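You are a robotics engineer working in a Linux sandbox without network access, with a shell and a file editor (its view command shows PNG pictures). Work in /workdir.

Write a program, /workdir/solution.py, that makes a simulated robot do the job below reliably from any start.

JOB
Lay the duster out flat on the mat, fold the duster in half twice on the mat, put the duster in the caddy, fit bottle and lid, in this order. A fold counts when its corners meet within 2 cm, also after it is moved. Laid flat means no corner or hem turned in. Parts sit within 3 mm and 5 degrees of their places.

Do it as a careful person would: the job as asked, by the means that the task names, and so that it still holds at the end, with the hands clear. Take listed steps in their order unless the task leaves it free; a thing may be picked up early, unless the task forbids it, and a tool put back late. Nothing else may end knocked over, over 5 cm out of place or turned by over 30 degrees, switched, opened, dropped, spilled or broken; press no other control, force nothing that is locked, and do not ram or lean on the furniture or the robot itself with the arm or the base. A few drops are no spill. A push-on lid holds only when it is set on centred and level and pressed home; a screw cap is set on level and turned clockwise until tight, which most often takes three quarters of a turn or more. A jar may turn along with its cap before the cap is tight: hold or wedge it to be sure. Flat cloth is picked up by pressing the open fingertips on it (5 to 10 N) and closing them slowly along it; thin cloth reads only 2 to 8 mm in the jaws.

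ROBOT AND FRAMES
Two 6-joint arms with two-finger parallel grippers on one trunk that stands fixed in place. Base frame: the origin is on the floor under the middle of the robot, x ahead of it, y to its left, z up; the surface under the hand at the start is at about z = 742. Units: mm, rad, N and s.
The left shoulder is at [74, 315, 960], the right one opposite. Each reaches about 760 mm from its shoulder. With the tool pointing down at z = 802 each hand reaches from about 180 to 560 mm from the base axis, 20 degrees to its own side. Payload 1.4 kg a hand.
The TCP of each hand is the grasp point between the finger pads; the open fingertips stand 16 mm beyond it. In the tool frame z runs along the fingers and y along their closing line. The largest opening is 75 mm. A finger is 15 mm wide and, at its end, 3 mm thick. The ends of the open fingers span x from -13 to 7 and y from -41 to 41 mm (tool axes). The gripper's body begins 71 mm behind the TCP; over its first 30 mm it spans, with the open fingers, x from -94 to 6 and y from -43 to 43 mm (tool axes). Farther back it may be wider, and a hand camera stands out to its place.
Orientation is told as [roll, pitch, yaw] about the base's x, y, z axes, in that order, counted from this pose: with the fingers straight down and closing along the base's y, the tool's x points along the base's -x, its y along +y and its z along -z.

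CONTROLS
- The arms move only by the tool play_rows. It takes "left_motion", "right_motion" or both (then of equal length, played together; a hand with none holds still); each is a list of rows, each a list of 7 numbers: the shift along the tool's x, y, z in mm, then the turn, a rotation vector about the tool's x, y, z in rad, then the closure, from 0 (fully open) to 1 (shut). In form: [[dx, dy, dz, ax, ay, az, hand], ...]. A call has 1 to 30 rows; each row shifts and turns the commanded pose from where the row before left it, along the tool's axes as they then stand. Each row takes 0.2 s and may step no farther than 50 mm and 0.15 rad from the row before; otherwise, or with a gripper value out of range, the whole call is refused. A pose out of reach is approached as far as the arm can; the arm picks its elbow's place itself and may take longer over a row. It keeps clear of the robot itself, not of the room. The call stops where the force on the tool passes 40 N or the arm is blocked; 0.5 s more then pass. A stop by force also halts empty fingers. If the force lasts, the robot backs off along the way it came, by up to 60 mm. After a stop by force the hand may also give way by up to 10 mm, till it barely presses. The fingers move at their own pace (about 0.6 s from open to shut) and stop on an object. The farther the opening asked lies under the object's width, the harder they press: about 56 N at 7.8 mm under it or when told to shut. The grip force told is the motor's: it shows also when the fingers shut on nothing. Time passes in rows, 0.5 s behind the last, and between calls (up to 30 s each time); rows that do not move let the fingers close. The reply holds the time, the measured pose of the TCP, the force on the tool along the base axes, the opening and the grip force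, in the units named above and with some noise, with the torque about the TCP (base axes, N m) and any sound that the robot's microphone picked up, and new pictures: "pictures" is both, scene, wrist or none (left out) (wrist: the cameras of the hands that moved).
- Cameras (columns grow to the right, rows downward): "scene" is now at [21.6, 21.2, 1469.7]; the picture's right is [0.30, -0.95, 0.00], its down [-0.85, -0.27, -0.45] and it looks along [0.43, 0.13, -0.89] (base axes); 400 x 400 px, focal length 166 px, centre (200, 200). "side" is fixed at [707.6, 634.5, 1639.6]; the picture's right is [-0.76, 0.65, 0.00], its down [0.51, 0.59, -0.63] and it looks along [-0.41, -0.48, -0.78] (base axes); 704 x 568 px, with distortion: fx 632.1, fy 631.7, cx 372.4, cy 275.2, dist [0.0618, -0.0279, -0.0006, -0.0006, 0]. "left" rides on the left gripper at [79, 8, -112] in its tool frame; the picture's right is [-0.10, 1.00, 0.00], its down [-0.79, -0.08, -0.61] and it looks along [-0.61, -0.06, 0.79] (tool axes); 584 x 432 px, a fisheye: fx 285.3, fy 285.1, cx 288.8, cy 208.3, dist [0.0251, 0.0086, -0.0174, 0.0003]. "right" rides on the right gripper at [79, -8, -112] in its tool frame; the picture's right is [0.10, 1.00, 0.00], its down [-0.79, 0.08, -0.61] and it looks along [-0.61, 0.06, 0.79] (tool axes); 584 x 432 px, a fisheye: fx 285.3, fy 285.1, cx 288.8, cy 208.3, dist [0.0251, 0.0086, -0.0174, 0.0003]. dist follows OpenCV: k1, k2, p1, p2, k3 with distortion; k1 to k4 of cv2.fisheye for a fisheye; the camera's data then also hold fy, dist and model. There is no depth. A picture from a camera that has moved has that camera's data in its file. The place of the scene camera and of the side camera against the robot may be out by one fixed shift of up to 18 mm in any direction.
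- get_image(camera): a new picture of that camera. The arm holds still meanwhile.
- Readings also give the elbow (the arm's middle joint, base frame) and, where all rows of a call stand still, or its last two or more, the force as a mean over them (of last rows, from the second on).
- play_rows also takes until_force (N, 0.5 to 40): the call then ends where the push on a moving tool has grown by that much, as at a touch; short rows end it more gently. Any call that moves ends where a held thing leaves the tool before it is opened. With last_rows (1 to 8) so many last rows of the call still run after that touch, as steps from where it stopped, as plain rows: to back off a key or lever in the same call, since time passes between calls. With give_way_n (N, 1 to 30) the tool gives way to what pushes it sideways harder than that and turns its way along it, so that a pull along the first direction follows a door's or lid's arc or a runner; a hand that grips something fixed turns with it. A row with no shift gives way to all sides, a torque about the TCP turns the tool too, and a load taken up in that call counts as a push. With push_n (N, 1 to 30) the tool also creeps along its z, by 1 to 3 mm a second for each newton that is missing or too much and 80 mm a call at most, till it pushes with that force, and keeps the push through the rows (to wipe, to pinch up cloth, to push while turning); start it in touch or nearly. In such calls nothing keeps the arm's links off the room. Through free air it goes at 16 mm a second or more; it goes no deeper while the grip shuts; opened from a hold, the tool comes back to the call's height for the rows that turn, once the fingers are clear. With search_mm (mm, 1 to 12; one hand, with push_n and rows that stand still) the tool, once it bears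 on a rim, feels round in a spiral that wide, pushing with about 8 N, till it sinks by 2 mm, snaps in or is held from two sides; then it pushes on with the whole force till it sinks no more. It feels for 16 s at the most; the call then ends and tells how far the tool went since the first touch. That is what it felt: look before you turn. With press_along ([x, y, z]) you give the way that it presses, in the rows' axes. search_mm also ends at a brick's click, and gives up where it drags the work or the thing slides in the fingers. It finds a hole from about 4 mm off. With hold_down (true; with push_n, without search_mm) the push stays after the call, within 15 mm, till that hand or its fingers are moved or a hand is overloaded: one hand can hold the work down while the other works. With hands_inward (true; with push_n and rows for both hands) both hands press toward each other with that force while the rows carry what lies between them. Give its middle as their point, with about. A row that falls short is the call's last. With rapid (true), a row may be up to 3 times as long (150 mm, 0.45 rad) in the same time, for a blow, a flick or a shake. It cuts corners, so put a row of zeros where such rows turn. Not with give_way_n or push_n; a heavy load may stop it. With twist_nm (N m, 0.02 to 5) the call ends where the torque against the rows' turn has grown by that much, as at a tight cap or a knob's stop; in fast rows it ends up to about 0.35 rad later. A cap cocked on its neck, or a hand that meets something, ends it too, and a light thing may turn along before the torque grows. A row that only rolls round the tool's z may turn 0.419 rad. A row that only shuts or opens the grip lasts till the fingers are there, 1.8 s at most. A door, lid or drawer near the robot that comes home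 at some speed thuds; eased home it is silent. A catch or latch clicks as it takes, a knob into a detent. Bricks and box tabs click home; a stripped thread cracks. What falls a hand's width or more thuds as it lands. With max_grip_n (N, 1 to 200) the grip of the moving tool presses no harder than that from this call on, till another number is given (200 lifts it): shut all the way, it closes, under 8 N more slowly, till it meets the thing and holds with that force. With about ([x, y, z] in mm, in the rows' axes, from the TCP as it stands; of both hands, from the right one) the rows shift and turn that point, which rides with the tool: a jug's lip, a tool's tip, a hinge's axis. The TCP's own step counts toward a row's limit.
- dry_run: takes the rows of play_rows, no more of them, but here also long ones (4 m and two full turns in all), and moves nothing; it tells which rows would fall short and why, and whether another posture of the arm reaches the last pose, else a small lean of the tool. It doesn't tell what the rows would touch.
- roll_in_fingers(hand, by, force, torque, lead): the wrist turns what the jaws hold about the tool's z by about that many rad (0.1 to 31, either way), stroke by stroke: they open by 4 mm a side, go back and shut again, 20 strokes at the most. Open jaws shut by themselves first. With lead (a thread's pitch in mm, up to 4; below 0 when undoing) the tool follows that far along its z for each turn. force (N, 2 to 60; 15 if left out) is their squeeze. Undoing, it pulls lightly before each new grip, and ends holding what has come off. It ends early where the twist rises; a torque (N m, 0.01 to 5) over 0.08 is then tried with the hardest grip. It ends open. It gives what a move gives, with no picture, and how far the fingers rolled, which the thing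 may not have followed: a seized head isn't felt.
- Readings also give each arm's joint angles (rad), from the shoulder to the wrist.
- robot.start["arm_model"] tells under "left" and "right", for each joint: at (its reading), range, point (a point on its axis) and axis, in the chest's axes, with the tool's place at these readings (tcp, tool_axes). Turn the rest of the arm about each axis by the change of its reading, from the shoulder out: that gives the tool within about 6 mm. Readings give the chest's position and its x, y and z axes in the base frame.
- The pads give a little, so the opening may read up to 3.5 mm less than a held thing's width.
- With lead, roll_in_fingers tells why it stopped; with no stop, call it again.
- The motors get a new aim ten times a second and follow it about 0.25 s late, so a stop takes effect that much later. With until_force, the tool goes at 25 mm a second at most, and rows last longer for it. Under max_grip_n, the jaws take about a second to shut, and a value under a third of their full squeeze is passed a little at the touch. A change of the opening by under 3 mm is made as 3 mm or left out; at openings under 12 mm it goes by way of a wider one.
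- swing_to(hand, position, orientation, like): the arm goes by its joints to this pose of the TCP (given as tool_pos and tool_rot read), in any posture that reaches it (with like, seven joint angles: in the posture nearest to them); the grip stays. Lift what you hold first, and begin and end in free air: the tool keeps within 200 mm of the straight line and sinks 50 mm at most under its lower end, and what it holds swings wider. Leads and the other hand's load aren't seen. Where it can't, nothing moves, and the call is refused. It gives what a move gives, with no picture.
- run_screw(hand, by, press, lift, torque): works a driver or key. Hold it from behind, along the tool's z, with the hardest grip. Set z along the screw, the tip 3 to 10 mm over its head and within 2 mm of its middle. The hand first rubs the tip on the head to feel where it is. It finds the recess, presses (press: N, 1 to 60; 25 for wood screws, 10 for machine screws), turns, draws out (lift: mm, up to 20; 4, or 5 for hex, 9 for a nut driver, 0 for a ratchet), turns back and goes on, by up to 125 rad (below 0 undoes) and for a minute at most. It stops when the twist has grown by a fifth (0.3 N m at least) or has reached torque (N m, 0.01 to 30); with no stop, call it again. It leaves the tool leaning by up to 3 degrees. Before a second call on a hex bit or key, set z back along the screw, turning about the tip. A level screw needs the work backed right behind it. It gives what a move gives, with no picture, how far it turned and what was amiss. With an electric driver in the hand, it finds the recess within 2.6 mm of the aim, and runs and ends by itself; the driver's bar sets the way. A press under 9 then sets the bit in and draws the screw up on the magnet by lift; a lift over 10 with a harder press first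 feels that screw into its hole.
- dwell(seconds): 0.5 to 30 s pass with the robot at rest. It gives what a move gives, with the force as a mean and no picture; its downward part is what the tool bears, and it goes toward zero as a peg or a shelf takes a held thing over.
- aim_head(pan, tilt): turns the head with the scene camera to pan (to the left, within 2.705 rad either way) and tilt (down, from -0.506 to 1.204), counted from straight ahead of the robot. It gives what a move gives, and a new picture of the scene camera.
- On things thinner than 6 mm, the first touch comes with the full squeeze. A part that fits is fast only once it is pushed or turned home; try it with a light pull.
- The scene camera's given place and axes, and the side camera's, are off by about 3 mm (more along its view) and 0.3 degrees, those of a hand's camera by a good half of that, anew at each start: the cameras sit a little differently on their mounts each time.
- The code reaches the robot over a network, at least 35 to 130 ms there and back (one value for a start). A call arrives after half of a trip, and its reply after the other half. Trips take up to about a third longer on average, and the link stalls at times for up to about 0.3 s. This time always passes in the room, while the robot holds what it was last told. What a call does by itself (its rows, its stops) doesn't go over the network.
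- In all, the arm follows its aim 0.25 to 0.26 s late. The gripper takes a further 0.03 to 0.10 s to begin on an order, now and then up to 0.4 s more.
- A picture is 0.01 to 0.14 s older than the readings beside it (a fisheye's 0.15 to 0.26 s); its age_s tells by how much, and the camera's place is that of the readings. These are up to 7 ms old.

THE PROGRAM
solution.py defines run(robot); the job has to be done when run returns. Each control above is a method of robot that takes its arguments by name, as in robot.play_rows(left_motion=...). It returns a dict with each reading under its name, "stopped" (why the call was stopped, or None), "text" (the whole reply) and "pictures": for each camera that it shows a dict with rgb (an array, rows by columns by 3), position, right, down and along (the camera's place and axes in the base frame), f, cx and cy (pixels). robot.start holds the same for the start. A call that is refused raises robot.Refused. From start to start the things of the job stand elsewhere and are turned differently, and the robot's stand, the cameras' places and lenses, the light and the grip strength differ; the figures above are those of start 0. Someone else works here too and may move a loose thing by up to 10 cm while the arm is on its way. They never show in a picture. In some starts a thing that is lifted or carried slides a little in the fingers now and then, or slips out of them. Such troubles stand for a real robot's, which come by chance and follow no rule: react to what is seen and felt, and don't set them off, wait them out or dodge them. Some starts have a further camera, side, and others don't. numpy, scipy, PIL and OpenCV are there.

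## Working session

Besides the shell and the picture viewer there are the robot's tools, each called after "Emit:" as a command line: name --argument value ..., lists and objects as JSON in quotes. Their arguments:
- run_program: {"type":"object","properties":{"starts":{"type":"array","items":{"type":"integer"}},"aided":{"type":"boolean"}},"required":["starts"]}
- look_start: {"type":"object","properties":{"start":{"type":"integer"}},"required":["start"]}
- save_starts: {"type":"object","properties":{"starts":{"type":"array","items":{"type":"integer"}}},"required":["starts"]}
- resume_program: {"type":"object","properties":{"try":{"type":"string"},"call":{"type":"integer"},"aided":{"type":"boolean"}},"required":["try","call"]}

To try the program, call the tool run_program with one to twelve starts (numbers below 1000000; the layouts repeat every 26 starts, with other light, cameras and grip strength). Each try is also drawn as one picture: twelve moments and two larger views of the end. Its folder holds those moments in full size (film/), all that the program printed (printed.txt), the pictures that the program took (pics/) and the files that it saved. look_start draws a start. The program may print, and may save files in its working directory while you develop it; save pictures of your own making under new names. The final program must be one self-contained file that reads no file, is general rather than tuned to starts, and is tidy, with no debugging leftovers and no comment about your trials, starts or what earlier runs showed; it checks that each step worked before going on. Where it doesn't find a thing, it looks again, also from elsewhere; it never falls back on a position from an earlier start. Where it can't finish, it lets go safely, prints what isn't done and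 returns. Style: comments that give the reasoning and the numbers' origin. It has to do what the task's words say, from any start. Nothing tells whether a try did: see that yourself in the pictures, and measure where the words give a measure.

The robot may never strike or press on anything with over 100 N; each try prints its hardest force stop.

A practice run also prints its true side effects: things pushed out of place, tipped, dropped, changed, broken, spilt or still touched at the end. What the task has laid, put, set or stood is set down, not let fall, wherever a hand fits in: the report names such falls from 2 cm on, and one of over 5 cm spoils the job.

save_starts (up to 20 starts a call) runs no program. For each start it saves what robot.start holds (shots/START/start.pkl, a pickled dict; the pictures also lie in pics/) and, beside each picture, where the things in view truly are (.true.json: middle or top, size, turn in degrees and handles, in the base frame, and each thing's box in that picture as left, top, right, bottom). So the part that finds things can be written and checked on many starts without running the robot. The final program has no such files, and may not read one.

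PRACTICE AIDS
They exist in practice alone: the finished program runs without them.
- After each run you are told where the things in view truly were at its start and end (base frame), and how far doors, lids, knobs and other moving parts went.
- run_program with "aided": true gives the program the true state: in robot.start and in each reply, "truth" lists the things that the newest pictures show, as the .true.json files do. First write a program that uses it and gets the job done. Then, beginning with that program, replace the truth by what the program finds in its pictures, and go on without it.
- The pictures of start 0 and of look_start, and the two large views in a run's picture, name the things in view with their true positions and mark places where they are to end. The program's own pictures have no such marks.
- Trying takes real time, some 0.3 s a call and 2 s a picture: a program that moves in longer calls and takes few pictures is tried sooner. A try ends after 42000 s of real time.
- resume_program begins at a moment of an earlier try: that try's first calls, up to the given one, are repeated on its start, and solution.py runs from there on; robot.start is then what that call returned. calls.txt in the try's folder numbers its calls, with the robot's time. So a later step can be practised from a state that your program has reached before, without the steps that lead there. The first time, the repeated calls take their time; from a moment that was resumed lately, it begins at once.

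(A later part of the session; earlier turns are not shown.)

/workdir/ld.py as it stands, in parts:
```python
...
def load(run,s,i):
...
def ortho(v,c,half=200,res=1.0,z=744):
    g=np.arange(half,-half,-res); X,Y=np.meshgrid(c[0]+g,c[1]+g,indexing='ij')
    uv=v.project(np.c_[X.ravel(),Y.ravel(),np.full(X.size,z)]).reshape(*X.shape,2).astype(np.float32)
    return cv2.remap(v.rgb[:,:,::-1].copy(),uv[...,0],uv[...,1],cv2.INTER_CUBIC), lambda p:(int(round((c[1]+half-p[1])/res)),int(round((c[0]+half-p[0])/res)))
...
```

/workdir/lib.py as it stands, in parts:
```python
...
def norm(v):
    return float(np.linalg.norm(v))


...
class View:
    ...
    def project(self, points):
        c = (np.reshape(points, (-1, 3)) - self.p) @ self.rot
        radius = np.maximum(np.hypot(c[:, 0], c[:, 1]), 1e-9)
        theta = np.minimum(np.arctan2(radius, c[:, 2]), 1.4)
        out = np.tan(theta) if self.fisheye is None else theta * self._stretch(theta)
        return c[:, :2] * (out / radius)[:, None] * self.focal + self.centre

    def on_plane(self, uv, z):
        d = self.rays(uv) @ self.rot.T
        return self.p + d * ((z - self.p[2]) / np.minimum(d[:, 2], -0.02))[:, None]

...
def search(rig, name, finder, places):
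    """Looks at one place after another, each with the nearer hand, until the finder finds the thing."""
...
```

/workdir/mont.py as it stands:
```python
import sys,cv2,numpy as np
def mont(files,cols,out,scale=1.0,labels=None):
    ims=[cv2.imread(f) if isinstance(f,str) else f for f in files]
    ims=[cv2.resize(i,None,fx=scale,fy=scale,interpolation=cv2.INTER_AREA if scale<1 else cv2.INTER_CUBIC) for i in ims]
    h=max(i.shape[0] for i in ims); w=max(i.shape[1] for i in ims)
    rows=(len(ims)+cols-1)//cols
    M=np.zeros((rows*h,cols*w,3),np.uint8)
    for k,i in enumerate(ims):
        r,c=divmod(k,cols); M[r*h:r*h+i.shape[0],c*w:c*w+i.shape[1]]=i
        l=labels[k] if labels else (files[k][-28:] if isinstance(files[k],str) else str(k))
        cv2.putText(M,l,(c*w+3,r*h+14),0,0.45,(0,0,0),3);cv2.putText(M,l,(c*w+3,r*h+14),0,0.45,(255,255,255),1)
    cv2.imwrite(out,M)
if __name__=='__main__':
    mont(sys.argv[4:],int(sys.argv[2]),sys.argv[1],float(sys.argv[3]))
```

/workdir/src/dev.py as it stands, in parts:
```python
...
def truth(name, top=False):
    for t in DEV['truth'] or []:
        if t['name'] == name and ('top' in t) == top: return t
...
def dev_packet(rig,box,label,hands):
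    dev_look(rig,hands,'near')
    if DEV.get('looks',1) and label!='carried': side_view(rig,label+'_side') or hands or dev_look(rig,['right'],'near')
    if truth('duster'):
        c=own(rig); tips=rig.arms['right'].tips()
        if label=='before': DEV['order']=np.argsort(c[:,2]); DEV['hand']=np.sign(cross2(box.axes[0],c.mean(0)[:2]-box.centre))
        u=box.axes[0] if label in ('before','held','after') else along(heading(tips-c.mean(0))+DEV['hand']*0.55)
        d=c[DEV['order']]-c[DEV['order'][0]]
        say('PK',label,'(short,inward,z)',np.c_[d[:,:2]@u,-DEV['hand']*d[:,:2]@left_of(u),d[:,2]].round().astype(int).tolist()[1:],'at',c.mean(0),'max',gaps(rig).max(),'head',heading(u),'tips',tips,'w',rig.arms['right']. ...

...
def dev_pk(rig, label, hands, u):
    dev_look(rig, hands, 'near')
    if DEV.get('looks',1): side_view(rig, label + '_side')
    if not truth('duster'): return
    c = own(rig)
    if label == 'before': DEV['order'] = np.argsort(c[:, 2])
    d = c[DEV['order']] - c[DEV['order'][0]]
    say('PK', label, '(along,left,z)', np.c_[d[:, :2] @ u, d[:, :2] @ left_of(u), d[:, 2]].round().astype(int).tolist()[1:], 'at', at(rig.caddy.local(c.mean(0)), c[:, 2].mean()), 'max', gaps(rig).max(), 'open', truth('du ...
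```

View /workdir/v/a.png

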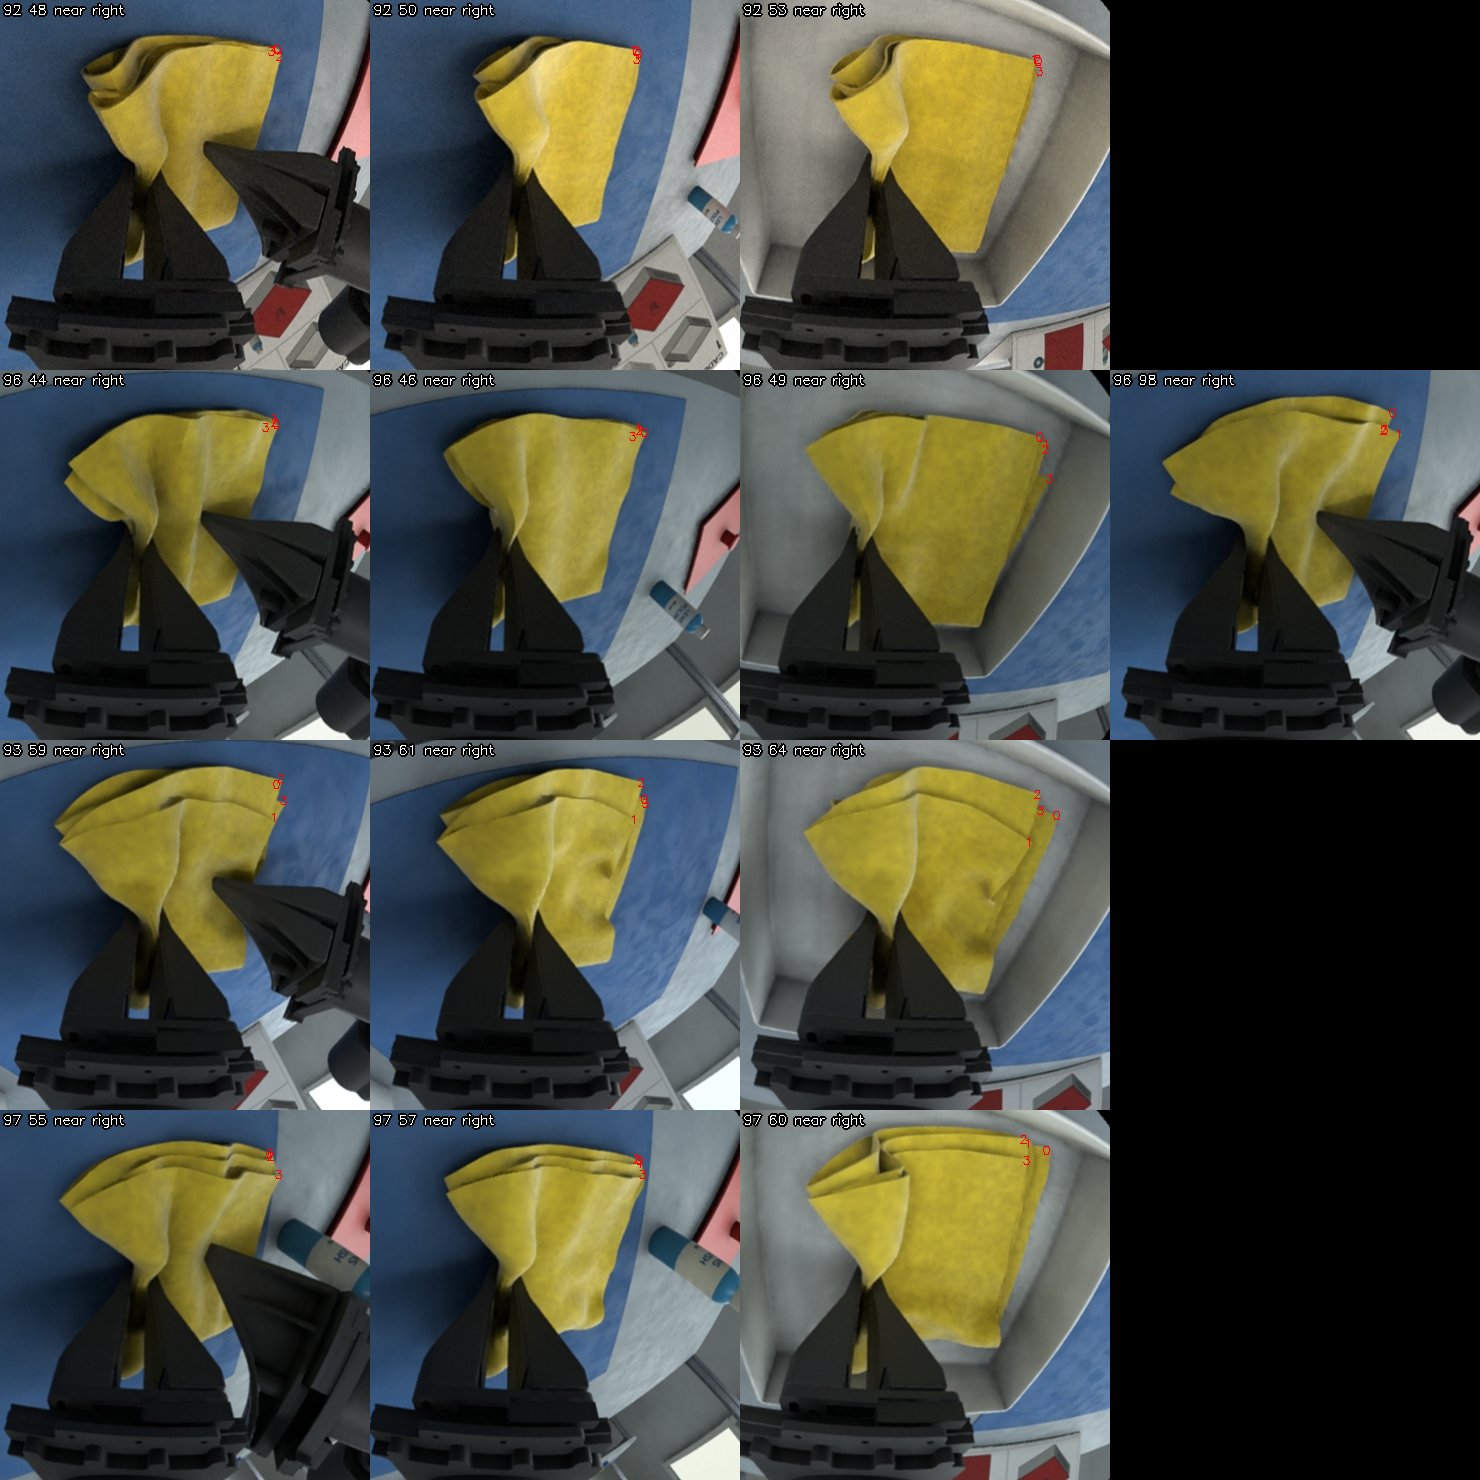

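```bash
cd /workdir; cat x2.py | head -50; for d in runs/04[0-9]_* runs/03[3-9]_* runs/050_*; do if grep -q "PK " $d/dev.txt 2>/dev/null; then echo $d; grep "PK " $d/dev.txt | grep -v "free\|entry\|shut" | sed 's/(along,left,z)//; s/(short,inward,z)/si/; s/open.*top/top/; s/ at \[[^]]*\]//; s/tips \[[^]]*\]//' | cut -c1-110; fi; done | head -120
```

```text
def resumed(robot, path, span):
    rig = load_state(path, robot); rig.take(robot.start); DEV['rig'] = rig; DEV['t'] = robot.start['t']; DEV['limit'] = DEV['t']+span
    DEV['side'] = not os.getcwd().startswith('/tmp/mock'); return rig
def run(robot):
    robot = Spy(robot); DEV['V'] = dict(smooth=1)
    try:
        rig = resumed(robot, '/workdir/runs/047_start70/state_2_153.pkl', 130)
        DEV['resume'] = Square((370.5, -26.3), -0.40, (75.5, 74.7)); DEV['once'] = 1
        stow_duster(rig)
    except TimeUp: say('TIME UP')
    except Failed as f: say('FAILED', f)
runs/040_start50
[2 382s] PK before si [[-1, -2, 3], [-1, 0, 5], [15, -5, 13]] max 20.64 head 0.38  w 0.00
[12 396s] PK held si [[-1, -1, 2], [1, 4, 4], [20, -8, 10]] max 24.37 head 0.38  w 3.10
[15 398s] PK hang si [[-10, 17, 4], [-30, 24, 12], [-39, 20, 34]] max 55.26 head 1.48  w 3.10
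[18 404s] PK inside si [[-11, 12, -4], [-33, 30, 13], [-39, 32, 33]] max 60.12 head -0.33  w 3.10
[20 406s] PK carried si [[-14, 23, 0], [-40, 40, 12], [-41, 48, 29]] max 69.86 head -0.28  w 3.10
[22 408s] PK carried si [[-8, 18, 0], [-47, 33, 0], [-63, 41, 7]] max 75.64 head -0.81  w 3.10
[25 410s] PK inside si [[-40, 3, 0], [-67, 16, 3], [-65, 12, 18]] max 69.25 head -1.41  w 3.10
[30 417s] PK after si [[-33, -1, 0], [-70, 4, 0], [-68, -1, 12]] max 70.26 head -1.60  w 0.00
runs/041_start50
[2 382s] PK before si [[-1, -2, 3], [-1, 0, 5], [15, -5, 13]] max 20.64 head 0.38  w 0.00
[12 396s] PK held si [[-3, -1, 2], [-2, 0, 3], [20, -11, 7]] max 25.51 head 0.38  w 8.80
[14 399s] PK carried si [[14, -10, 2], [14, -8, 4], [37, -20, 7]] max 42.78 head -0.15  w 3.50
[16 402s] PK carried si [[15, -13, 2], [16, -10, 3], [39, -24, 4]] max 45.72 head -0.87  w 3.50
[19 407s] PK inside si [[16, -24, 0], [19, -21, 2], [45, -39, 7]] max 59.82 head -1.48  w 3.10
[22 409s] PK inside si [[21, -23, 0], [22, -16, 3], [40, -33, 26]] max 57.80 head -1.44  w 3.10
[24 412s] PK carried si [[-5, -17, -20], [-3, -10, -16], [13, -26, -38]] max 47.93 head -1.35  w 3.10
[27 414s] PK inside si [[24, -21, 0], [25, -13, 2], [54, -28, 2]] max 60.96 head -1.50  w 3.10
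[32 421s] PK after si [[24, -20, 0], [25, -12, 2], [55, -26, 1]] max 60.93 head -1.54  w 0.00
runs/042_start50
[2 382s] PK before si [[-1, -2, 3], [-1, 0, 5], [15, -5, 13]] max 20.64 head 0.38  w 0.00
[13 397s] PK held si [[-1, -2, 4], [-1, -1, 5], [47, -25, 4]] max 54.24 head 0.38  w 2.10
[15 401s] PK carried si [[-2, -1, 4], [-2, 0, 5], [45, -30, 0]] max 56.20 head -0.16  w 2.10
[17 408s] PK carried si [[-4, -1, 3], [-5, -1, 5], [54, -35, 0]] max 68.28 head -1.58  w 2.10
[19 410s] PK carried si [[-3, -1, 2], [-4, 0, 2], [40, -35, 32]] max 64.29 head -1.32  w 2.10
[22 413s] PK inside si [[-2, 0, 7], [-3, 1, 8], [50, -5, 35]] max 61.03 head -1.46  w 2.10
[29 423s] PK after si [[-1, -1, 6], [-2, 0, 8], [51, -6, 36]] max 62.43 head -1.48  w 0.00
runs/043_start50
[2 382s] PK before si [[-1, -2, 3], [-1, 0, 5], [15, -5, 13]] max 20.64 head 0.38  w 0.00
[13 397s] PK held si [[-1, -2, 3], [0, 0, 5], [30, -20, 8]] max 36.78 head 0.38  w 1.80
[15 400s] PK carried si [[-1, -3, 3], [-1, 0, 5], [47, -16, 7]] max 50.49 head -0.38  w 1.80
[17 407s] PK carried si [[-2, -1, 3], [-2, 2, 5], [44, -20, 6]] max 51.32 head -1.70  w 1.80
[19 409s] PK carried si [[-2, -2, 1], [-5, 4, 2], [29, -18, 41]] max 56.45 head -1.52  w 1.80
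[22 413s] PK inside si [[-1, -1, 5], [-3, 6, 9], [51, -15, 3]] max 58.91 head -1.65  w 1.80
[29 422s] PK after si [[-1, -1, 5], [-3, 6, 9], [46, -23, 5]] max 57.38 head -1.50  w 0.00
runs/044_start50
[2 382s] PK before si [[-1, -2, 3], [-1, 0, 5], [15, -5, 13]] max 20.64 head 0.38  w 0.00
[13 397s] PK held si [[-1, -2, 3], [-1, 0, 4], [29, -18, 9]] max 35.86 head 0.38  w 2.40
[16 411s] PK carried si [[1, -2, 3], [-1, 3, 4], [42, -14, 3]] max 46.11 head -1.61  w 2.40
[20 414s] PK after si [[0, -2, 3], [-2, 3, 4], [39, -17, 5]] max 45.63 head -1.57  w 25.50
[26 421s] PK after si [[0, -2, 3], [-2, 3, 4], [38, -17, 3]] max 44.73 head -1.57  w 0.00
[29 423s] PK after si [[0, -2, 4], [0, 5, 5], [22, -14, 5]] max 29.07 head -1.57  w 0.00
[32 425s] PK after si [[0, -1, 4], [0, 6, 5], [22, -14, 3]] max 29.80 head -1.57  w 0.00
[38 430s] PK after si [[0, -1, 4], [0, 6, 5], [22, -14, 3]] max 29.80 head -1.57  w 0.00
[41 432s] PK after si [[0, -2, 3], [0, 23, 6], [14, 4, 3]] max 25.18 head -1.57  w 0.00
[44 434s] PK after si [[0, -1, 3], [0, 23, 3], [9, 2, 5]] max 24.00 head -1.57  w 0.00
runs/045_start50
[2 382s] PK before  [[-2, -1, 3], [0, 1, 5], [7, -14, 13]] max 20.64 open 0.27  w 0.00
[11 392s] PK held  [[-2, 0, 4], [2, 5, 4], [11, -6, 11]] max 16.88 open 0.24  w 2.40
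[14 394s] PK rising  [[-2, -1, 4], [2, 5, 4], [12, -7, 11]] max 17.49 open 0.23  w 2.40
[17 398s] PK hang  [[1, 21, -3], [-16, 22, 2], [-38, 17, 23]] max 47.69 open 0.12  w 2.40
[20 402s] PK touch  [[-5, 22, -1], [-9, 19, 1], [-3, 11, 3]] max 22.38 open 0.13  w 2.40
[23 406s] PK laid  [[-6, 21, 0], [-8, 19, 1], [-1, 22, 4]] max 22.83 open 0.17  w 2.40
runs/046_start50
[61 379s] PK before  [[-7, -21, 1], [1, 1, 3], [0, -6, 9]] head -1.01 max 23.62 top 762.00  w 0.00
[70 391s] PK held  [[-1, -26, -1], [1, 1, 3], [11, -11, 7]] head -1.01 max 26.72 top 778.00  w 2.80
[72 396s] PK at6  [[4, -26, -1], [1, 1, 3], [12, -13, 7]] head -1.56 max 27.46 top 820.00  w 2.80
[74 398s] PK at10  [[5, -31, -1], [0, 1, 3], [11, -17, 4]] head -1.40 max 32.82 top 821.00  w 2.80
[76 401s] PK at13  [[-19, -37, -21], [5, -4, 3], [-8, -26, -10]] head -1.11 max 48.02 top 804.00  w 2.80
[78 403s] PK at99  [[11, -47, -1], [0, -1, 4], [16, -34, 7]] head -0.99 max 48.11 top 775.00  w 2.80
runs/047_start62
[271 592s] PK before  [[5, -14, 2], [9, 12, 2], [-3, 17, 10]] max 33.23 top 766.00  w 0.00
[275 599s] PK before si [[-14, 5, 2], [12, 9, 2], [17, -3, 10]] max 33.23 head -0.14  w 0.00
[285 615s] PK held si [[-11, 8, 1], [12, 9, 2], [25, -1, 9]] max 38.07 head -0.14  w 3.80
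[289 627s] PK inside si [[1, 5, 0], [19, 8, -7], [34, -5, -1]] max 34.80 head -1.54  w 3.80
[294 635s] PK after  [[0, -5, 0], [19, -7, -7], [33, 8, 0]] max 35.47 top 780.00  w 0.00
runs/047_start63
[295 616s] PK before  [[-5, 13, 3], [-6, 12, 5], [-8, 10, 16]] max 20.22 top 762.00  w 0.00
[305 628s] PK held  [[-3, 14, 2], [-6, 14, 3], [11, 2, 14]] max 23.79 top 773.00  w 2.00
[310 637s] PK rim  [[-132, 85, 5], [-133, 82, 9], [-2, -7, 33]] max 161.70 top 830.00  w 2.00
[313 640s] PK inside  [[-106, 102, -47], [-109, 95, -48], [17, -1, -3]] max 166.36 top 825.00  w 2.00
[318 648s] PK after  [[-101, 104, -46], [-105, 96, -46], [19, 0, -2]] max 164.78 top 818.00  w 0.00
runs/047_start66
[153 326s] PK before  [[25, -39, 0], [12, -16, 0], [16, -16, 13]] max 46.32 top 778.00  w 0.00
[163 340s] PK held  [[25, -36, -2], [5, -10, -2], [21, -19, 5]] max 43.73 top 791.00  w 4.50
[168 350s] PK rim  [[-1, -35, 28], [-9, 3, -10], [-8, -24, 35]] max 54.33 top 849.00  w 4.50
[171 353s] PK inside  [[21, -31, -2], [-12, 10, 9], [16, -20, 3]] max 53.77 top 793.00  w 4.50
[176 361s] PK after  [[21, -31, -2], [-12, 10, 9], [16, -20, 3]] max 53.77 top 781.00  w 0.00
runs/047_start67
[440 944s] PK before  [[15, -27, 1], [-1, 7, 1], [67, 130, 14]] max 165.85 top 781.00  w 0.00
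runs/047_start70
[157 324s] PK before  [[14, 22, 2], [11, 2, 4], [5, 16, 17]] max 26.70 top 760.00  w 0.00
[167 337s] PK held  [[14, 21, 2], [26, -7, 4], [28, -3, 15]] max 32.34 top 774.00  w 7.60
[172 346s] PK rim  [[22, 12, -2], [125, -69, 2], [116, -68, 10]] max 142.31 top 829.00  w 7.60
[175 349s] PK inside  [[22, 10, 2], [100, -98, 2], [106, -101, 10]] max 146.75 top 818.00  w 7.60
[180 357s] PK after  [[22, 10, 2], [99, -101, 3], [105, -104, 11]] max 148.20 top 816.00  w 0.00
runs/047_start72
[206 439s] PK before  [[2, -2, 5], [-6, 8, 7], [9, -21, 10]] max 32.42 top 767.00  w 0.00
[216 452s] PK held  [[15, -7, 2], [-6, 10, 9], [9, -25, 8]] max 37.87 top 784.00  w 2.60
[222 462s] PK rim  [[14, 0, 19], [-6, 6, 4], [13, -24, 12]] max 36.40 top 841.00  w 2.60
[225 465s] PK inside  [[16, 3, -1], [1, 6, 11], [13, -13, 8]] max 22.67 top 783.00  w 2.60
[230 472s] PK after  [[15, 2, -1], [1, 6, 11], [13, -13, 9]] max 22.56 top 781.00  w 0.00
runs/033_start50
[64 382s] PK held [[20, 1, 18], [-10, 1, 1], [-10, -2, 5], [0, 1, 8]] max 34.48  w 1.80
[66 388s] PK turned [[-4, -20, 19], [2, 8, 1], [0, 10, 5], [2, 2, 8]] max 34.84  w 1.80
[68 391s] PK carried [[-6, -21, 21], [3, 9, 1], [1, 10, 5], [1, 2, 7]] max 37.16  w 1.80
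[70 394s] PK carried [[-9, -13, 40], [3, 4, 1], [1, 7, 2], [4, 2, 6]] max 44.20  w 1.80
[73 397s] PK inside [[-10, -32, 15], [3, 11, 3], [2, 12, 7], [6, 9, 13]] max 46.50  w 1.80
runs/034_start50
[65 387s] PK held [[13, 14, 14], [-5, -8, 1], [-4, -9, 5], [-4, 4, 6]] max 31.26  w 3.80
[68 396s] PK turned [[11, -10, 9], [-6, 4, 1], [-10, 4, 4], [4, 2, 5]] max 25.73  w 3.50
[70 399s] PK carried [[13, -7, 13], [-7, 5, 1], [-10, -1, 5], [4, 3, 5]] max 26.23  w 3.50
[72 401s] PK carried [[3, -12, 63], [-4, 6, 37], [-8, 0, 54], [8, 6, 54]] max 31.84  w 3.50
[75 404s] PK inside [[6, -9, 12], [-6, 7, 3], [-6, -4, 12], [8, 6, 7]] max 21.93  w 3.50
runs/036_start50
[66 393s] PK held [[8, -18, 7], [-11, -20, 1], [-11, -22, 4], [15, 60, 3]] max 86.98  w 4.50
[71 408s] PK inside [[34, 13, 9], [-29, 14, 26], [-28, 17, 34], [23, -44, 5]] max 84.63  w 4.50
runs/037_start50
[70 401s] PK held [[16, -1, 11], [-4, 2, 1], [-6, -1, 3], [-6, 0, 5]] max 23.79  w 4.20
[74 415s] PK inside [[-2, -14, 10], [-6, 4, 3], [-6, 2, 6], [12, 6, 6]] max 24.74  w 3.80
runs/038_start50
[4 385s] PK before si [[-1, -2, 3], [-1, 0, 5], [15, -5, 13]] max 20.64 head 0.38  w 0.00
[14 400s] PK held si [[-3, -1, 2], [-2, 0, 4], [19, -10, 8]] max 23.77 head 0.38  w 8.80
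[16 404s] PK carried si [[2, -3, 3], [2, -1, 4], [24, -12, 5]] max 26.87 head -0.18  w 9.10
[18 408s] PK carried si [[4, -2, 3], [4, -2, 5], [32, -8, 0]] max 33.02 head -1.37  w 8.80
[20 410s] PK carried si [[3, -3, 3], [3, -3, 5], [35, -26, 0]] max 43.05 head -1.47  w 8.80
[22 412s] PK carried si [[2, -4, 3], [7, -3, 4], [47, -29, 2]] max 55.70 head -1.33  w 8.80
[24 413s] PK carried si [[1, -4, 4], [12, 1, 4], [43, -25, 10]] max 50.97 head -1.40  w 8.80
[26 415s] PK carried si [[1, -4, 1], [10, 4, 6], [30, -23, 42]] max 56.65 head -1.53  w 8.80
[28 416s] PK carried si [[0, 4, 16], [4, 11, 6], [21, -19, -23]] max 49.46 head -1.49  w 8.80
```

```bash
cd /workdir; python3 pv.py 052 3 89,90,91,95 'near right' 'backstop' 3 400; grep -A14 backstop runs/052_start89/dev.txt | cut -c1-200
```

```text
[276 601s] backstop 0.10 [394.9  85.  754. ] 0.39 -0.29 -0.53
[278 605s] view 60 gather_edge right 264 [ 0.3 -1.4 -0.3 -0.2 -0.  -0.1] [[318, 137, 744], [331, 141, 748], [323, 140, 743], [335, 147, 744]] 0.26
[285 615s] view 61 near right 0 [0. 0. 0. 0. 0. 0.] [[318, 137, 744], [331, 141, 748], [323, 140, 743], [335, 147, 745]] 0.20
[285 615s]   tips right [393.5  43.8 748.2] w 8.80
[286 615s] view 62 shut_side   [[318, 137, 744], [331, 141, 748], [323, 140, 743], [335, 147, 745]] 0.20
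[286 615s] PK shut (along,left,z) [[4, -5, 1], [-8, 11, 2], [-2, 8, 5]] at [-163.   385.1  745. ] max 19.75 open 0.20 top 774.00 tips [393.5  43.8 748.2] w 8.80
[290 621s] view 63 near right 0 [0. 0. 0. 0. 0. 0.] [[311, 131, 742], [324, 133, 748], [323, 144, 743], [331, 147, 745]] 0.21
[290 621s]   tips right [384.5  27.6 753.3] w 8.80
[291 621s] view 64 held_side   [[311, 131, 742], [324, 133, 748], [323, 144, 743], [331, 147, 745]] 0.21
[291 621s] PK held (along,left,z) [[14, -11, -1], [-4, 8, 2], [11, 2, 5]] at [-167.5  382.5  744.5] max 25.79 open 0.21 top 779.00 tips [384.5  27.6 753.3] w 8.80
[294 629s] view 65 entry_side   [[396, -103, 743], [406, -111, 749], [397, -63, 743], [403, -61, 745]] 0.20
[294 629s] PK entry (along,left,z) [[40, -1, 0], [-2, 6, 2], [48, 9, 6]] at [-88.9 159.4 745. ] max 50.25 open 0.20 top 844.00 tips [ 499.7 -135.5  818.6] w 8.60
[296 633s] view 66 near right 0 [0. 0. 0. 0. 0. 0.] [[400, -175, 746], [404, -195, 750], [422, -125, 744], [426, -129, 744]] 0.25
[296 633s]   tips right [ 498.3 -269.7  759.8] w 8.80
[297 633s] view 67 inside_side   [[400, -175, 746], [404, -195, 750], [422, -125, 744], [426, -130, 744]] 0.25
```

View /workdir/v/a.png

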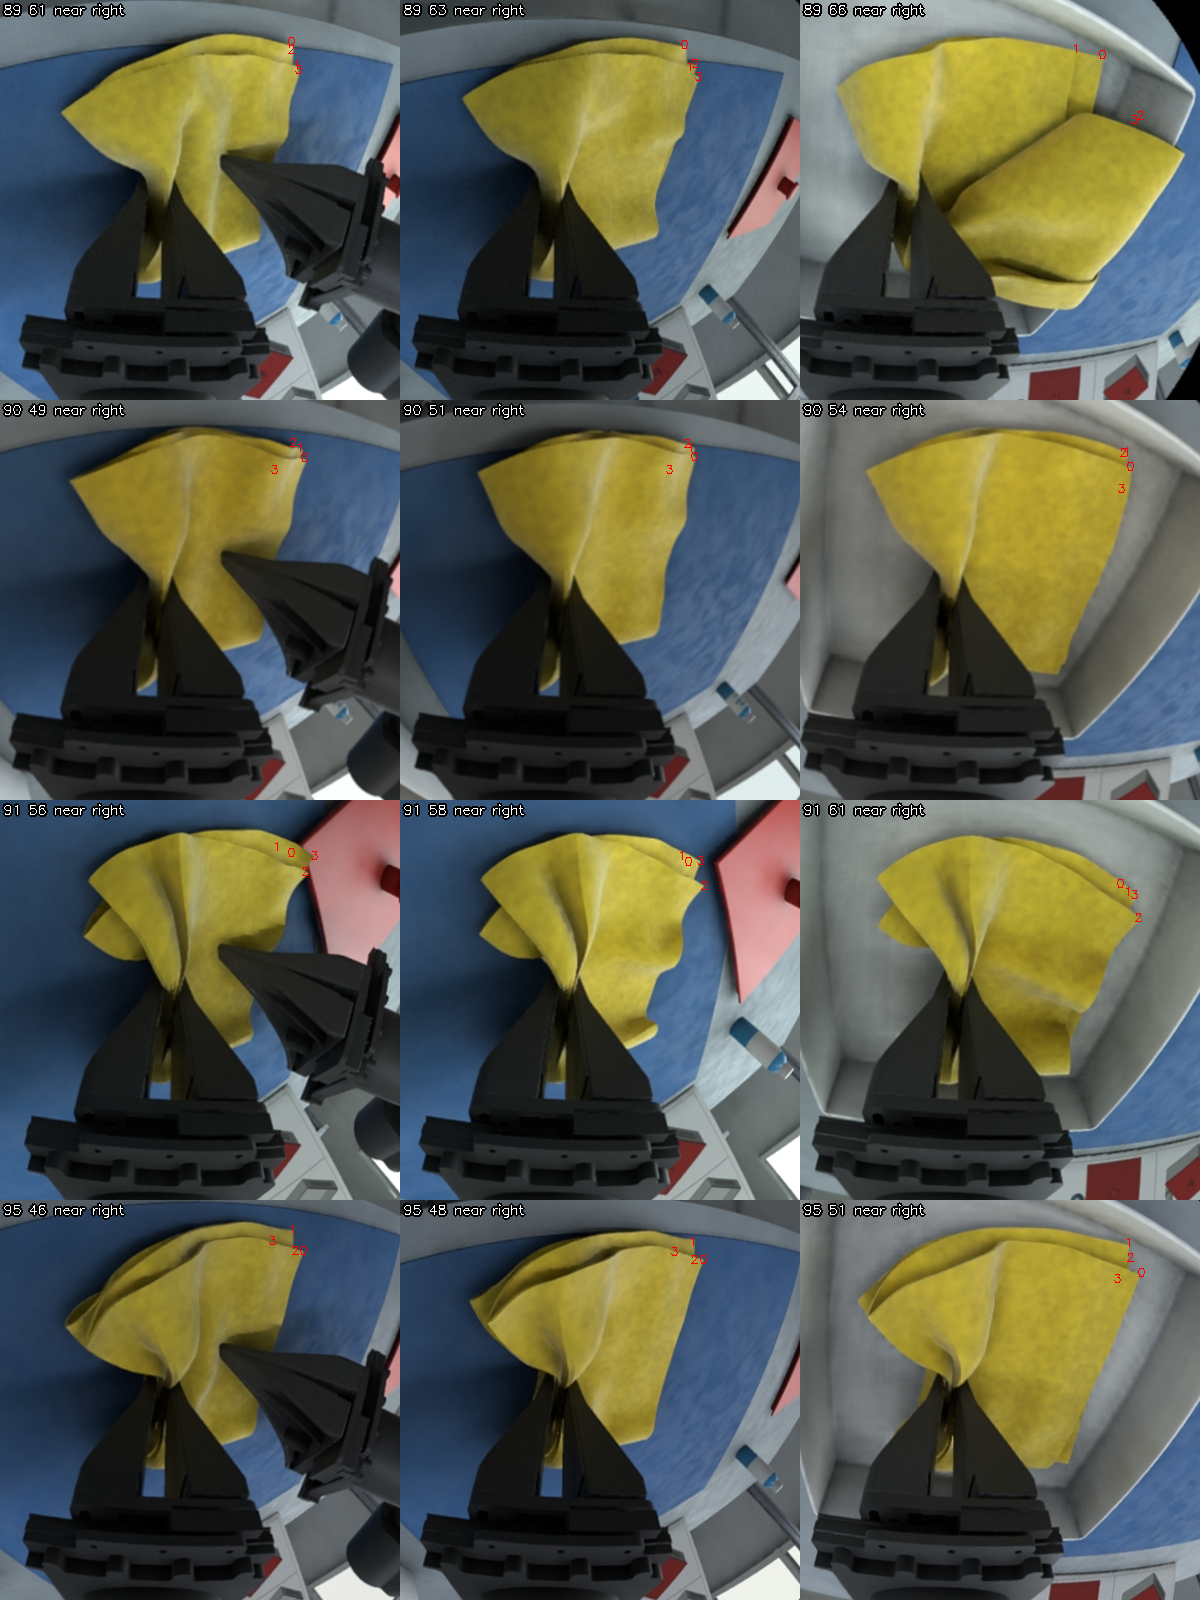

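```bash
cd /workdir; cat > f8.py <<'E'
import sys,glob,re,numpy as np,ast
# inner-outer offsets of the moving corners per stage (way, across, z), and placement
for run in sys.argv[1:]:
  for d in sorted(glob.glob(f'runs/{run}_start*')):
    rows={}
    def out():
        if 'before' not in rows or 'after' not in rows: return
        m,s=rows['before']; inner=int(m[1][2]>m[0][2]); up=int(s[1][2]>s[0][2])
        f=lambda v:'%3d,%3d,%3d'%tuple(v)
        a,b=rows['after']
        print(d[-2:],'st',f(s[up]-s[1-up]),'|',' '.join(k[:2]+' '+f(rows[k][0][inner]-rows[k][0][1-inner]) for k in('before','lifted','loose','shut','top','laid','after') if k in rows),'| place',f(a.mean(0)-b.mean(0)),'stA',f(b[up]-b[1-up]))
    for l in open(d+'/dev.txt'):
        m=re.search(r'AT (\w+) moving \[.*?\] (\[\[.*?\]\]) static (\[\[.*?\]\])',l)
        if m:
            if m[1]=='before': out(); rows={}
            rows[m[1]]=(np.array(ast.literal_eval(m[2])),np.array(ast.literal_eval(m[3])))
    out()
E
python3 f8.py 052; grep -h "SHORT" runs/052_*/dev.txt | cut -c1-170 | head -20; grep -h -A3 "SMOOTH" runs/052_*/dev.txt | grep slid | cut -c1-100 | head
```

```text
86 st  12, 39,  6 | be -11,  0,  1 li  -7, -9,  7 lo  -4,-12, 14 sh  -2,-11, 10 to   1, -1, 16 la   9,  0, 13 af  19,  4,  5 | place  -5,-10, 13 stA   6, 39,  9
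89 st -12,-10,  1 | be  -5, 10,  9 li   2, -3, 11 lo  21,-22, 13 sh  10, -6,  7 to   6,  2, 10 la   6,  3,  6 af  12,  5, -4 | place   4,  5,  2 stA -12, -9,  1
90 st  16,-16,  1 | be   3, -3,  1 li   3, -1, -1 lo   2, -1, -1 sh   4, -2, -3 to   4, -2, -2 la   3, -1, -5 af   4,  4, -1 | place   3, -8,  4 stA  17,-16,  0
91 st   5, -8,  4 | be  10,-26, 12 li  12,-21,  5 lo  -2,-12,-17 sh   4,-14,  5 to   7, -3, 14 la  13, -1,  5 af  12,  5,  6 | place  -4,-10, 10 stA  -2, -6,  5
92 st  -3,  6,  0 | be   4,  0,  2 li   4,  2,  1 lo   8,  0,  2 sh   2,  1,  1 to   1,  1,  0 la   1,  1, -1 af   3,  4, -2 | place   0,  1,  4 stA  -1,  5, -1
93 st -12, -8,  6 | be  -4,  1,  0 li  -1, -7,  4 lo  15,-30, 14 sh  -1,-17, 13 to   5, -5, 21 la  17,  0, 16 af  25,  0, -3 | place  -2,  8,  7 stA -10, -5,  5
95 st  -4,-31,  0 | be   1,  1,  7 li   8, -7,  6 lo  10, -7,  2 sh  10, -3,  3 to   3,  2,  4 la   4,  4,  1 af  12,  6,-10 | place   4,-10,  5 stA  -4,-22,  0
96 st   8, -5,  4 | be  -4,  3,  0 li  -5, -2, -2 lo  -6, -1, -2 sh  -2,  0,  0 to  -2,  0,  0 la   0,  0,  2 af  -3,  0,  3 | place   3,  2,  4 stA   5, -5,  4
96 st  -1,  0,  2 | be  -4,  2,  0 li -16, 15, -7 lo -17, 18, -4 sh  -5,  5, -9 to  -5, -3, -9 la  -6, -8, -5 af -12,-11,  2 | place   6,  3, 10 stA   1,  0,  2
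97 st  -3,  2,  2 | be   0,  0,  4 li  11,-13,  2 lo  13,-14,  3 sh   3, -4,  8 to   3,  5,  8 la   4,  8,  4 af  12, 11, -1 | place  -5,  2,  7 stA  -1,  2,  2
[195 451s] SHORT [] gap 76.37 [[-0.07, 1.228, 0.832, 0.978, 0.848, -1.383], [0.773, 1.226, 0.783, 0.751, 1.516, -0.009]]
[102 228s] SHORT ['row 2 (row 2: the arm would meet the other arm; short by 4.0 mm and 0.0 rad)'] gap 0.47 [[0.008, 1.056, 1.123, 1.03, 1.604, 1.166], [1.181, 1.255, 0.73
[103 229s] SHORT ['row 1 (row 1: the arm would meet the other arm; short by 27.0 mm and 0.035 rad)'] gap 10.69 [[-0.001, 1.0, 1.092, 1.072, 1.601, 1.16], [1.181, 1.253, 0
[105 232s] SHORT ['row 4 (row 4: the arm would meet the other arm; short by 17.0 mm and 0.0 rad)'] gap -17.39 [[-0.007, 0.916, 0.911, 1.302, 1.604, 1.152], [1.184, 0.998,
[314 707s] SHORT ["row 4 (row 4: the arm can't take that pose from this posture; short by 10.0 mm and 0.0 rad)"] gap 144.04 [[0.265, 1.107, 0.815, 0.787, 1.546, -0.038], 
[127 286s] SHORT [] gap 56.28 [[0.499, 0.858, 1.503, 0.767, 1.566, -1.684], [0.311, 0.668, 1.883, 0.507, 1.47, 1.98]]
[321 660s] SHORT ["row 6 (row 6: the arm would meet the robot's body; short by 15.0 mm and 0.052 rad)"] gap 17.32 [[1.014, 0.886, 1.486, 0.372, 1.611, 1.454], [0.154, 1.2
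[322 661s] SHORT ["row 1 (row 1: the arm would meet the robot's body; short by 23.0 mm and 0.07 rad)"] gap 18.25 [[1.014, 0.886, 1.487, 0.372, 1.611, 1.454], [0.152, 1.22
[324 663s] SHORT ["row 1 (row 1: the arm would meet the robot's body; short by 30.0 mm and 0.017 rad)"] gap 15.38 [[1.02, 0.885, 1.468, 0.327, 1.599, 1.465], [0.137, 1.21
[326 665s] SHORT ["row 1 (row 1: the arm would meet the robot's body; short by 30.0 mm and 0.017 rad)"] gap 27.34 [[1.02, 0.885, 1.468, 0.327, 1.599, 1.465], [0.116, 1.19
[328 667s] SHORT ["row 1 (row 1: the arm would meet the robot's body; short by 30.0 mm and 0.017 rad)"] gap 39.33 [[1.02, 0.884, 1.47, 0.325, 1.6, 1.465], [0.097, 1.156, 
[330 669s] SHORT ["row 1 (row 1: the arm would meet the robot's body; short by 30.0 mm and 0.017 rad)"] gap 54.51 [[1.02, 0.884, 1.471, 0.324, 1.6, 1.465], [0.076, 1.091,
[373 748s] SHORT [] gap 57.01 [[0.597, 0.799, 1.615, 0.713, 1.564, -1.441], [0.211, 0.618, 2.009, 0.405, 1.394, 1.936]]
[308 654s] slid right lacking [-2.  -5.2] z 751.22 F [6.  2.2 2.1]
[309 655s] slid right lacking [-1.5  1.1] z 751.47 F [6.7 2.3 1.8]
[230 461s] slid right lacking [-6.  -2.7] z 751.02 F [-5.1 -2.6  3.2]
[277 579s] slid right lacking [0.3 3. ] z 750.21 F [ 5.  -3.   2.3]
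[278 580s] slid right lacking [ 0.5 -0.3] z 750.18 F [ 4.9 -3.   1.5]
[241 487s] slid right lacking [ 0.4 -2.6] z 749.95 F [ 4.9 -2.6 -2.6]
[285 595s] slid right lacking [-3.7 -1.4] z 750.88 F [-5.8 -1.8  3.9]
[213 434s] slid right lacking [-6.3  0.7] z 753.58 F [-5.3 -3.1  4.4]
[214 433s] slid right lacking [0.6 0.5] z 749.58 F [-0.2 -1.7  4. ]
[461 896s] slid right lacking [-5.2  5.2] z 748.42 F [-5.5  2.5  3.6]
```

```bash
cd /workdir; cat t98.py; grep -c "CLOSE" runs/05[02]_*/dev.txt | tr '\n' ' '; cat src/p02_camera.py | sed -n 1,110p
```

```text
import sys,re,glob
from ld import *
run,pat=sys.argv[1],sys.argv[2]; starts=sys.argv[3].split(','); ims=[];labs=[]
for s in starts:
    for l in open(f'runs/{run}_start{s}/dev.txt'):
        m=re.search(r'CLOSE (\S+) (\d+)',l)
        if m and re.search(pat,m[1]):
            v=load(run,s,int(m[2])); c=v.project(v.C.mean(0))[0]; D=norm(v.C.mean(0)-v.p); H=int(v.focal[0]*45/D); SZ=360; k=SZ/2/H
            im=cv2.resize(cv2.getRectSubPix(v.rgb[:,:,::-1].copy(),(2*H,2*H),tuple(map(float,c))),(SZ,SZ),interpolation=cv2.INTER_CUBIC)
            im=cv2.convertScaleAbs(im,alpha=min(2.5,225/np.percentile(im[...,2],97)))
            for j,p in enumerate((v.project(v.C)-c+H-.5)*k): cv2.circle(im,tuple(int(x) for x in p),2,(0,0,255),-1)
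            g=max(norm(a-b) for a in v.C for b in v.C)
            ims.append(im); labs.append('%s %s gap %.0f el %.0f D %.0f'%(s,m[2],g,np.degrees(np.arcsin((v.p[2]-746)/D)),D))
mont(ims,4,'v/a.png',1.0,labs)
runs/050_start74/dev.txt:5 runs/050_start75/dev.txt:5 runs/050_start76/dev.txt:0 runs/050_start77/dev.txt:5 runs/050_start78/dev.txt:7 runs/050_start79/dev.txt:5 runs/050_start80/dev.txt:4 runs/050_start81/dev.txt:0 runs/050_start82/dev.txt:4 runs/050_start83/dev.txt:0 runs/050_start84/dev.txt:5 runs/050_start85/dev.txt:4 runs/052_start86/dev.txt:2 runs/052_start87/dev.txt:0 runs/052_start88/dev.txt:0 runs/052_start89/dev.txt:3 runs/052_start90/dev.txt:3 runs/052_start91/dev.txt:3 runs/052_start92/dev.txt:3 runs/052_start93/dev.txt:3 runs/052_start94/dev.txt:0 runs/052_start95/dev.txt:3 runs/052_start96/dev.txt:5 runs/052_start97/dev.txt:3 

# ----------------------------------------------------------------------------
# Cameras and colours
# ----------------------------------------------------------------------------

class View:
    """One picture with its lens and its place."""

    def __init__(self, picture):
        self.rgb = np.asarray(picture["rgb"])
        self.p = np.array(picture["position"], float)
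        axes = np.array([picture["right"], picture["down"], picture["along"]], float)
        self.rot = Rotation.from_matrix(axes.T).as_matrix()
        self.focal = np.array([picture["f"], picture.get("fy", picture["f"])], float)
        self.centre = np.array([picture["cx"], picture["cy"]], float) - 0.5   # pixel middles are whole numbers here
        self.fisheye = np.array(picture["dist"][:4]) if picture.get("model") == "fisheye" else None
        self.smooth = cv2.GaussianBlur(self.rgb.astype(np.float32), (0, 0), 0.7)
        # Shares of red, green and blue don't depend on the light; the 20 calms the noise in the dark.
        self.share = self.smooth / (self.smooth.sum(2, keepdims=True) + 20)

    def _stretch(self, theta):
        return 1 + sum(k * theta ** (2 * i + 2) for i, k in enumerate(self.fisheye))

    def rays(self, uv):
        """Unit rays of pixels, in the camera's axes."""
        m = (np.reshape(uv, (-1, 2)) - self.centre) / self.focal
        radius = np.maximum(np.hypot(*m.T), 1e-9)
        theta = np.arctan(radius)
        if self.fisheye is not None:
            for _ in range(8):
                theta = radius / self._stretch(theta)
        return np.c_[m * (np.sin(theta) / radius)[:, None], np.cos(theta)]

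    def project(self, points):
        c = (np.reshape(points, (-1, 3)) - self.p) @ self.rot
        radius = np.maximum(np.hypot(c[:, 0], c[:, 1]), 1e-9)
        theta = np.minimum(np.arctan2(radius, c[:, 2]), 1.4)
        out = np.tan(theta) if self.fisheye is None else theta * self._stretch(theta)
        return c[:, :2] * (out / radius)[:, None] * self.focal + self.centre

    def on_plane(self, uv, z):
        d = self.rays(uv) @ self.rot.T
        return self.p + d * ((z - self.p[2]) / np.minimum(d[:, 2], -0.02))[:, None]

    def inside(self, uv, border=3):
        """In the frame and, for a fisheye, in its image circle (radius about 305 px)."""
        rows, cols = self.rgb.shape[:2]
        ok = np.all((uv >= border) & (uv <= np.array([cols, rows]) - 1 - border), axis=-1)
        return ok & (np.linalg.norm(uv - self.centre, axis=-1) < 300 - border)

    # The mat has about 0.3 more blue than red in its shares, the bluish-grey table under 0.08.
    def blue(self):
        r, g, b = np.moveaxis(self.share, 2, 0)
        return (b - r > 0.16) & (b - g > 0.07)

    def yellowness(self):
        """About 0.3 on the duster, 0 on anything grey, below 0 on the mat and the lid."""
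        r, g, b = np.moveaxis(self.share, 2, 0)
        return np.minimum(r, g) - b - np.maximum(r - g - 0.1, 0)

    def yellow(self):
        return self.yellowness() > 0.11

    def cyan(self):
        """0 to 1. Of its excess of blue over red, the mat has about 0.44 in green too, the bottle 0.16 more."""
        r, g, b = np.moveaxis(self.share, 2, 0)
        hue, blue = (g - r) / np.maximum(b - r, 0.01), self.blue()
        mat = np.median(hue[blue]) if blue.sum() > 5000 else 0.44
        return ramp(hue - mat, 0.03, 0.13) * ramp(b - r, 0.09, 0.2) * (hue < 0.85)

    def ridges(self):
        """Thin bright lines stand out here, by about 0.17 for the caddy's rim."""
        shade = np.log(self.rgb.sum(2, dtype=np.float32) + 30)
        return cv2.GaussianBlur(shade, (0, 0), 0.8) - cv2.GaussianBlur(shade, (0, 0), 2.5)

    def red(self):
        r, g, b = np.moveaxis(self.share, 2, 0)
        return (r - g > 0.10) & (g - b < 0.06)

    def grey(self):
        return np.ptp(self.share, axis=2) < 0.12


def hand_camera(hand):
    """Place and axes of a hand's camera in its tool frame, as the task gives them."""
    s = SIDE[hand]
    axes = np.array([[-0.10 * s, 1.0, 0.0], [-0.79, -0.08 * s, -0.61], [-0.61, -0.06 * s, 0.79]])
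    return np.array([79.0, 8.0 * s, -112.0]), Rotation.from_matrix(axes.T).as_matrix()


def behind_gripper(uv, width):
    """Which pixels of a hand's picture its own gripper may hide (outline read off the pictures)."""
    across, v = np.abs(uv[..., 0] - 290), uv[..., 1]
    inner = width * 0.98   # the fingertips part by about 2 px for each mm of opening
    finger = (v > 155) & (across > 0.85 * inner - 8) & (across < inner + 14 + (v - 155) * (0.6 + width / 220))
    return finger | ((v > 285) & (across < 215))


def sample(image, uv):
    return ndimage.map_coordinates(image, [uv[..., 1], uv[..., 0]], order=1, mode="nearest")


def blobs(mask, least):
    """The connected parts of a mask with at least so many pixels, largest first."""
    count, labels, stats, _ = cv2.connectedComponentsWithStats(mask.astype(np.uint8))
    order = sorted(range(1, count), key=lambda i: -stats[i, cv2.CC_STAT_AREA])
    return [labels == i for i in order if stats[i, cv2.CC_STAT_AREA] >= least]
```

```bash
cd /workdir; cat > t99.py <<'E'
import sys,re,glob
from ld import *
def closes(pat,top=True):
    for d in sorted(glob.glob('runs/05[0-9]_start*')):
        run,s=d[5:8],d.split('start')[1]
        for l in open(d+'/dev.txt'):
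            m=re.search(r'CLOSE (\S+) (\d+)',l)
            if m and re.search(pat,m[1]):
                v=load(run,s,int(m[2])); D=norm(v.C.mean(0)-v.p); v.el=np.degrees(np.arcsin((v.p[2]-746)/D)); v.D=D
                if (v.el>60)==top: v.name='%s %s'%(s,m[2]); yield v
if __name__=='__main__':
    ims=[];labs=[]
    for v in closes(sys.argv[1]):
        c=v.C.mean(0)[:2]; cen=np.array(v.truth['duster']['centre'])[:2]+v.off[:2]; c=c+0.3*(cen-c)
        im,px=ortho(v,c,60,0.4,748)
        L=np.log(im[...,1:].astype(np.float32).sum(2)+10); y=(np.minimum(im[...,2],im[...,1]).astype(float)-im[...,0])/(im.astype(float).sum(2)+20)>0.11
        w=cv2.GaussianBlur(y.astype(np.float32),(0,0),25); bg=cv2.GaussianBlur(L*y,(0,0),25)/(w+1e-6)
        g=np.clip(140+(cv2.GaussianBlur(L,(0,0),1.2)-bg)*650,0,255).astype(np.uint8); g=cv2.cvtColor(g,cv2.COLOR_GRAY2BGR); g[~y]=(90,40,20)
        for k,p in enumerate(v.C[np.argsort(v.C[:,2])]): cv2.circle(g,px(v.on_plane(v.project(p),748)[0]),3,[(0,0,255),(0,140,255),(0,200,0),(255,0,255)][k],-1)
        ims.append(g); labs.append('%s gap %.0f el %.0f D %.0f'%(v.name,max(norm(a-b) for a in v.C for b in v.C),v.el,v.D))
    print(len(ims)); mont(ims[int(sys.argv[2]):int(sys.argv[3])],5,'v/a.png',1.0,labs[int(sys.argv[2]):int(sys.argv[3])])
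E
python3 t99.py 'packet|caddy' 0 25
```

```text
11/workdir/t99.py:9: RuntimeWarning: invalid value encountered in arcsin
  v=load(run,s,int(m[2])); D=norm(v.C.mean(0)-v.p); v.el=np.degrees(np.arcsin((v.p[2]-746)/D)); v.D=D
```

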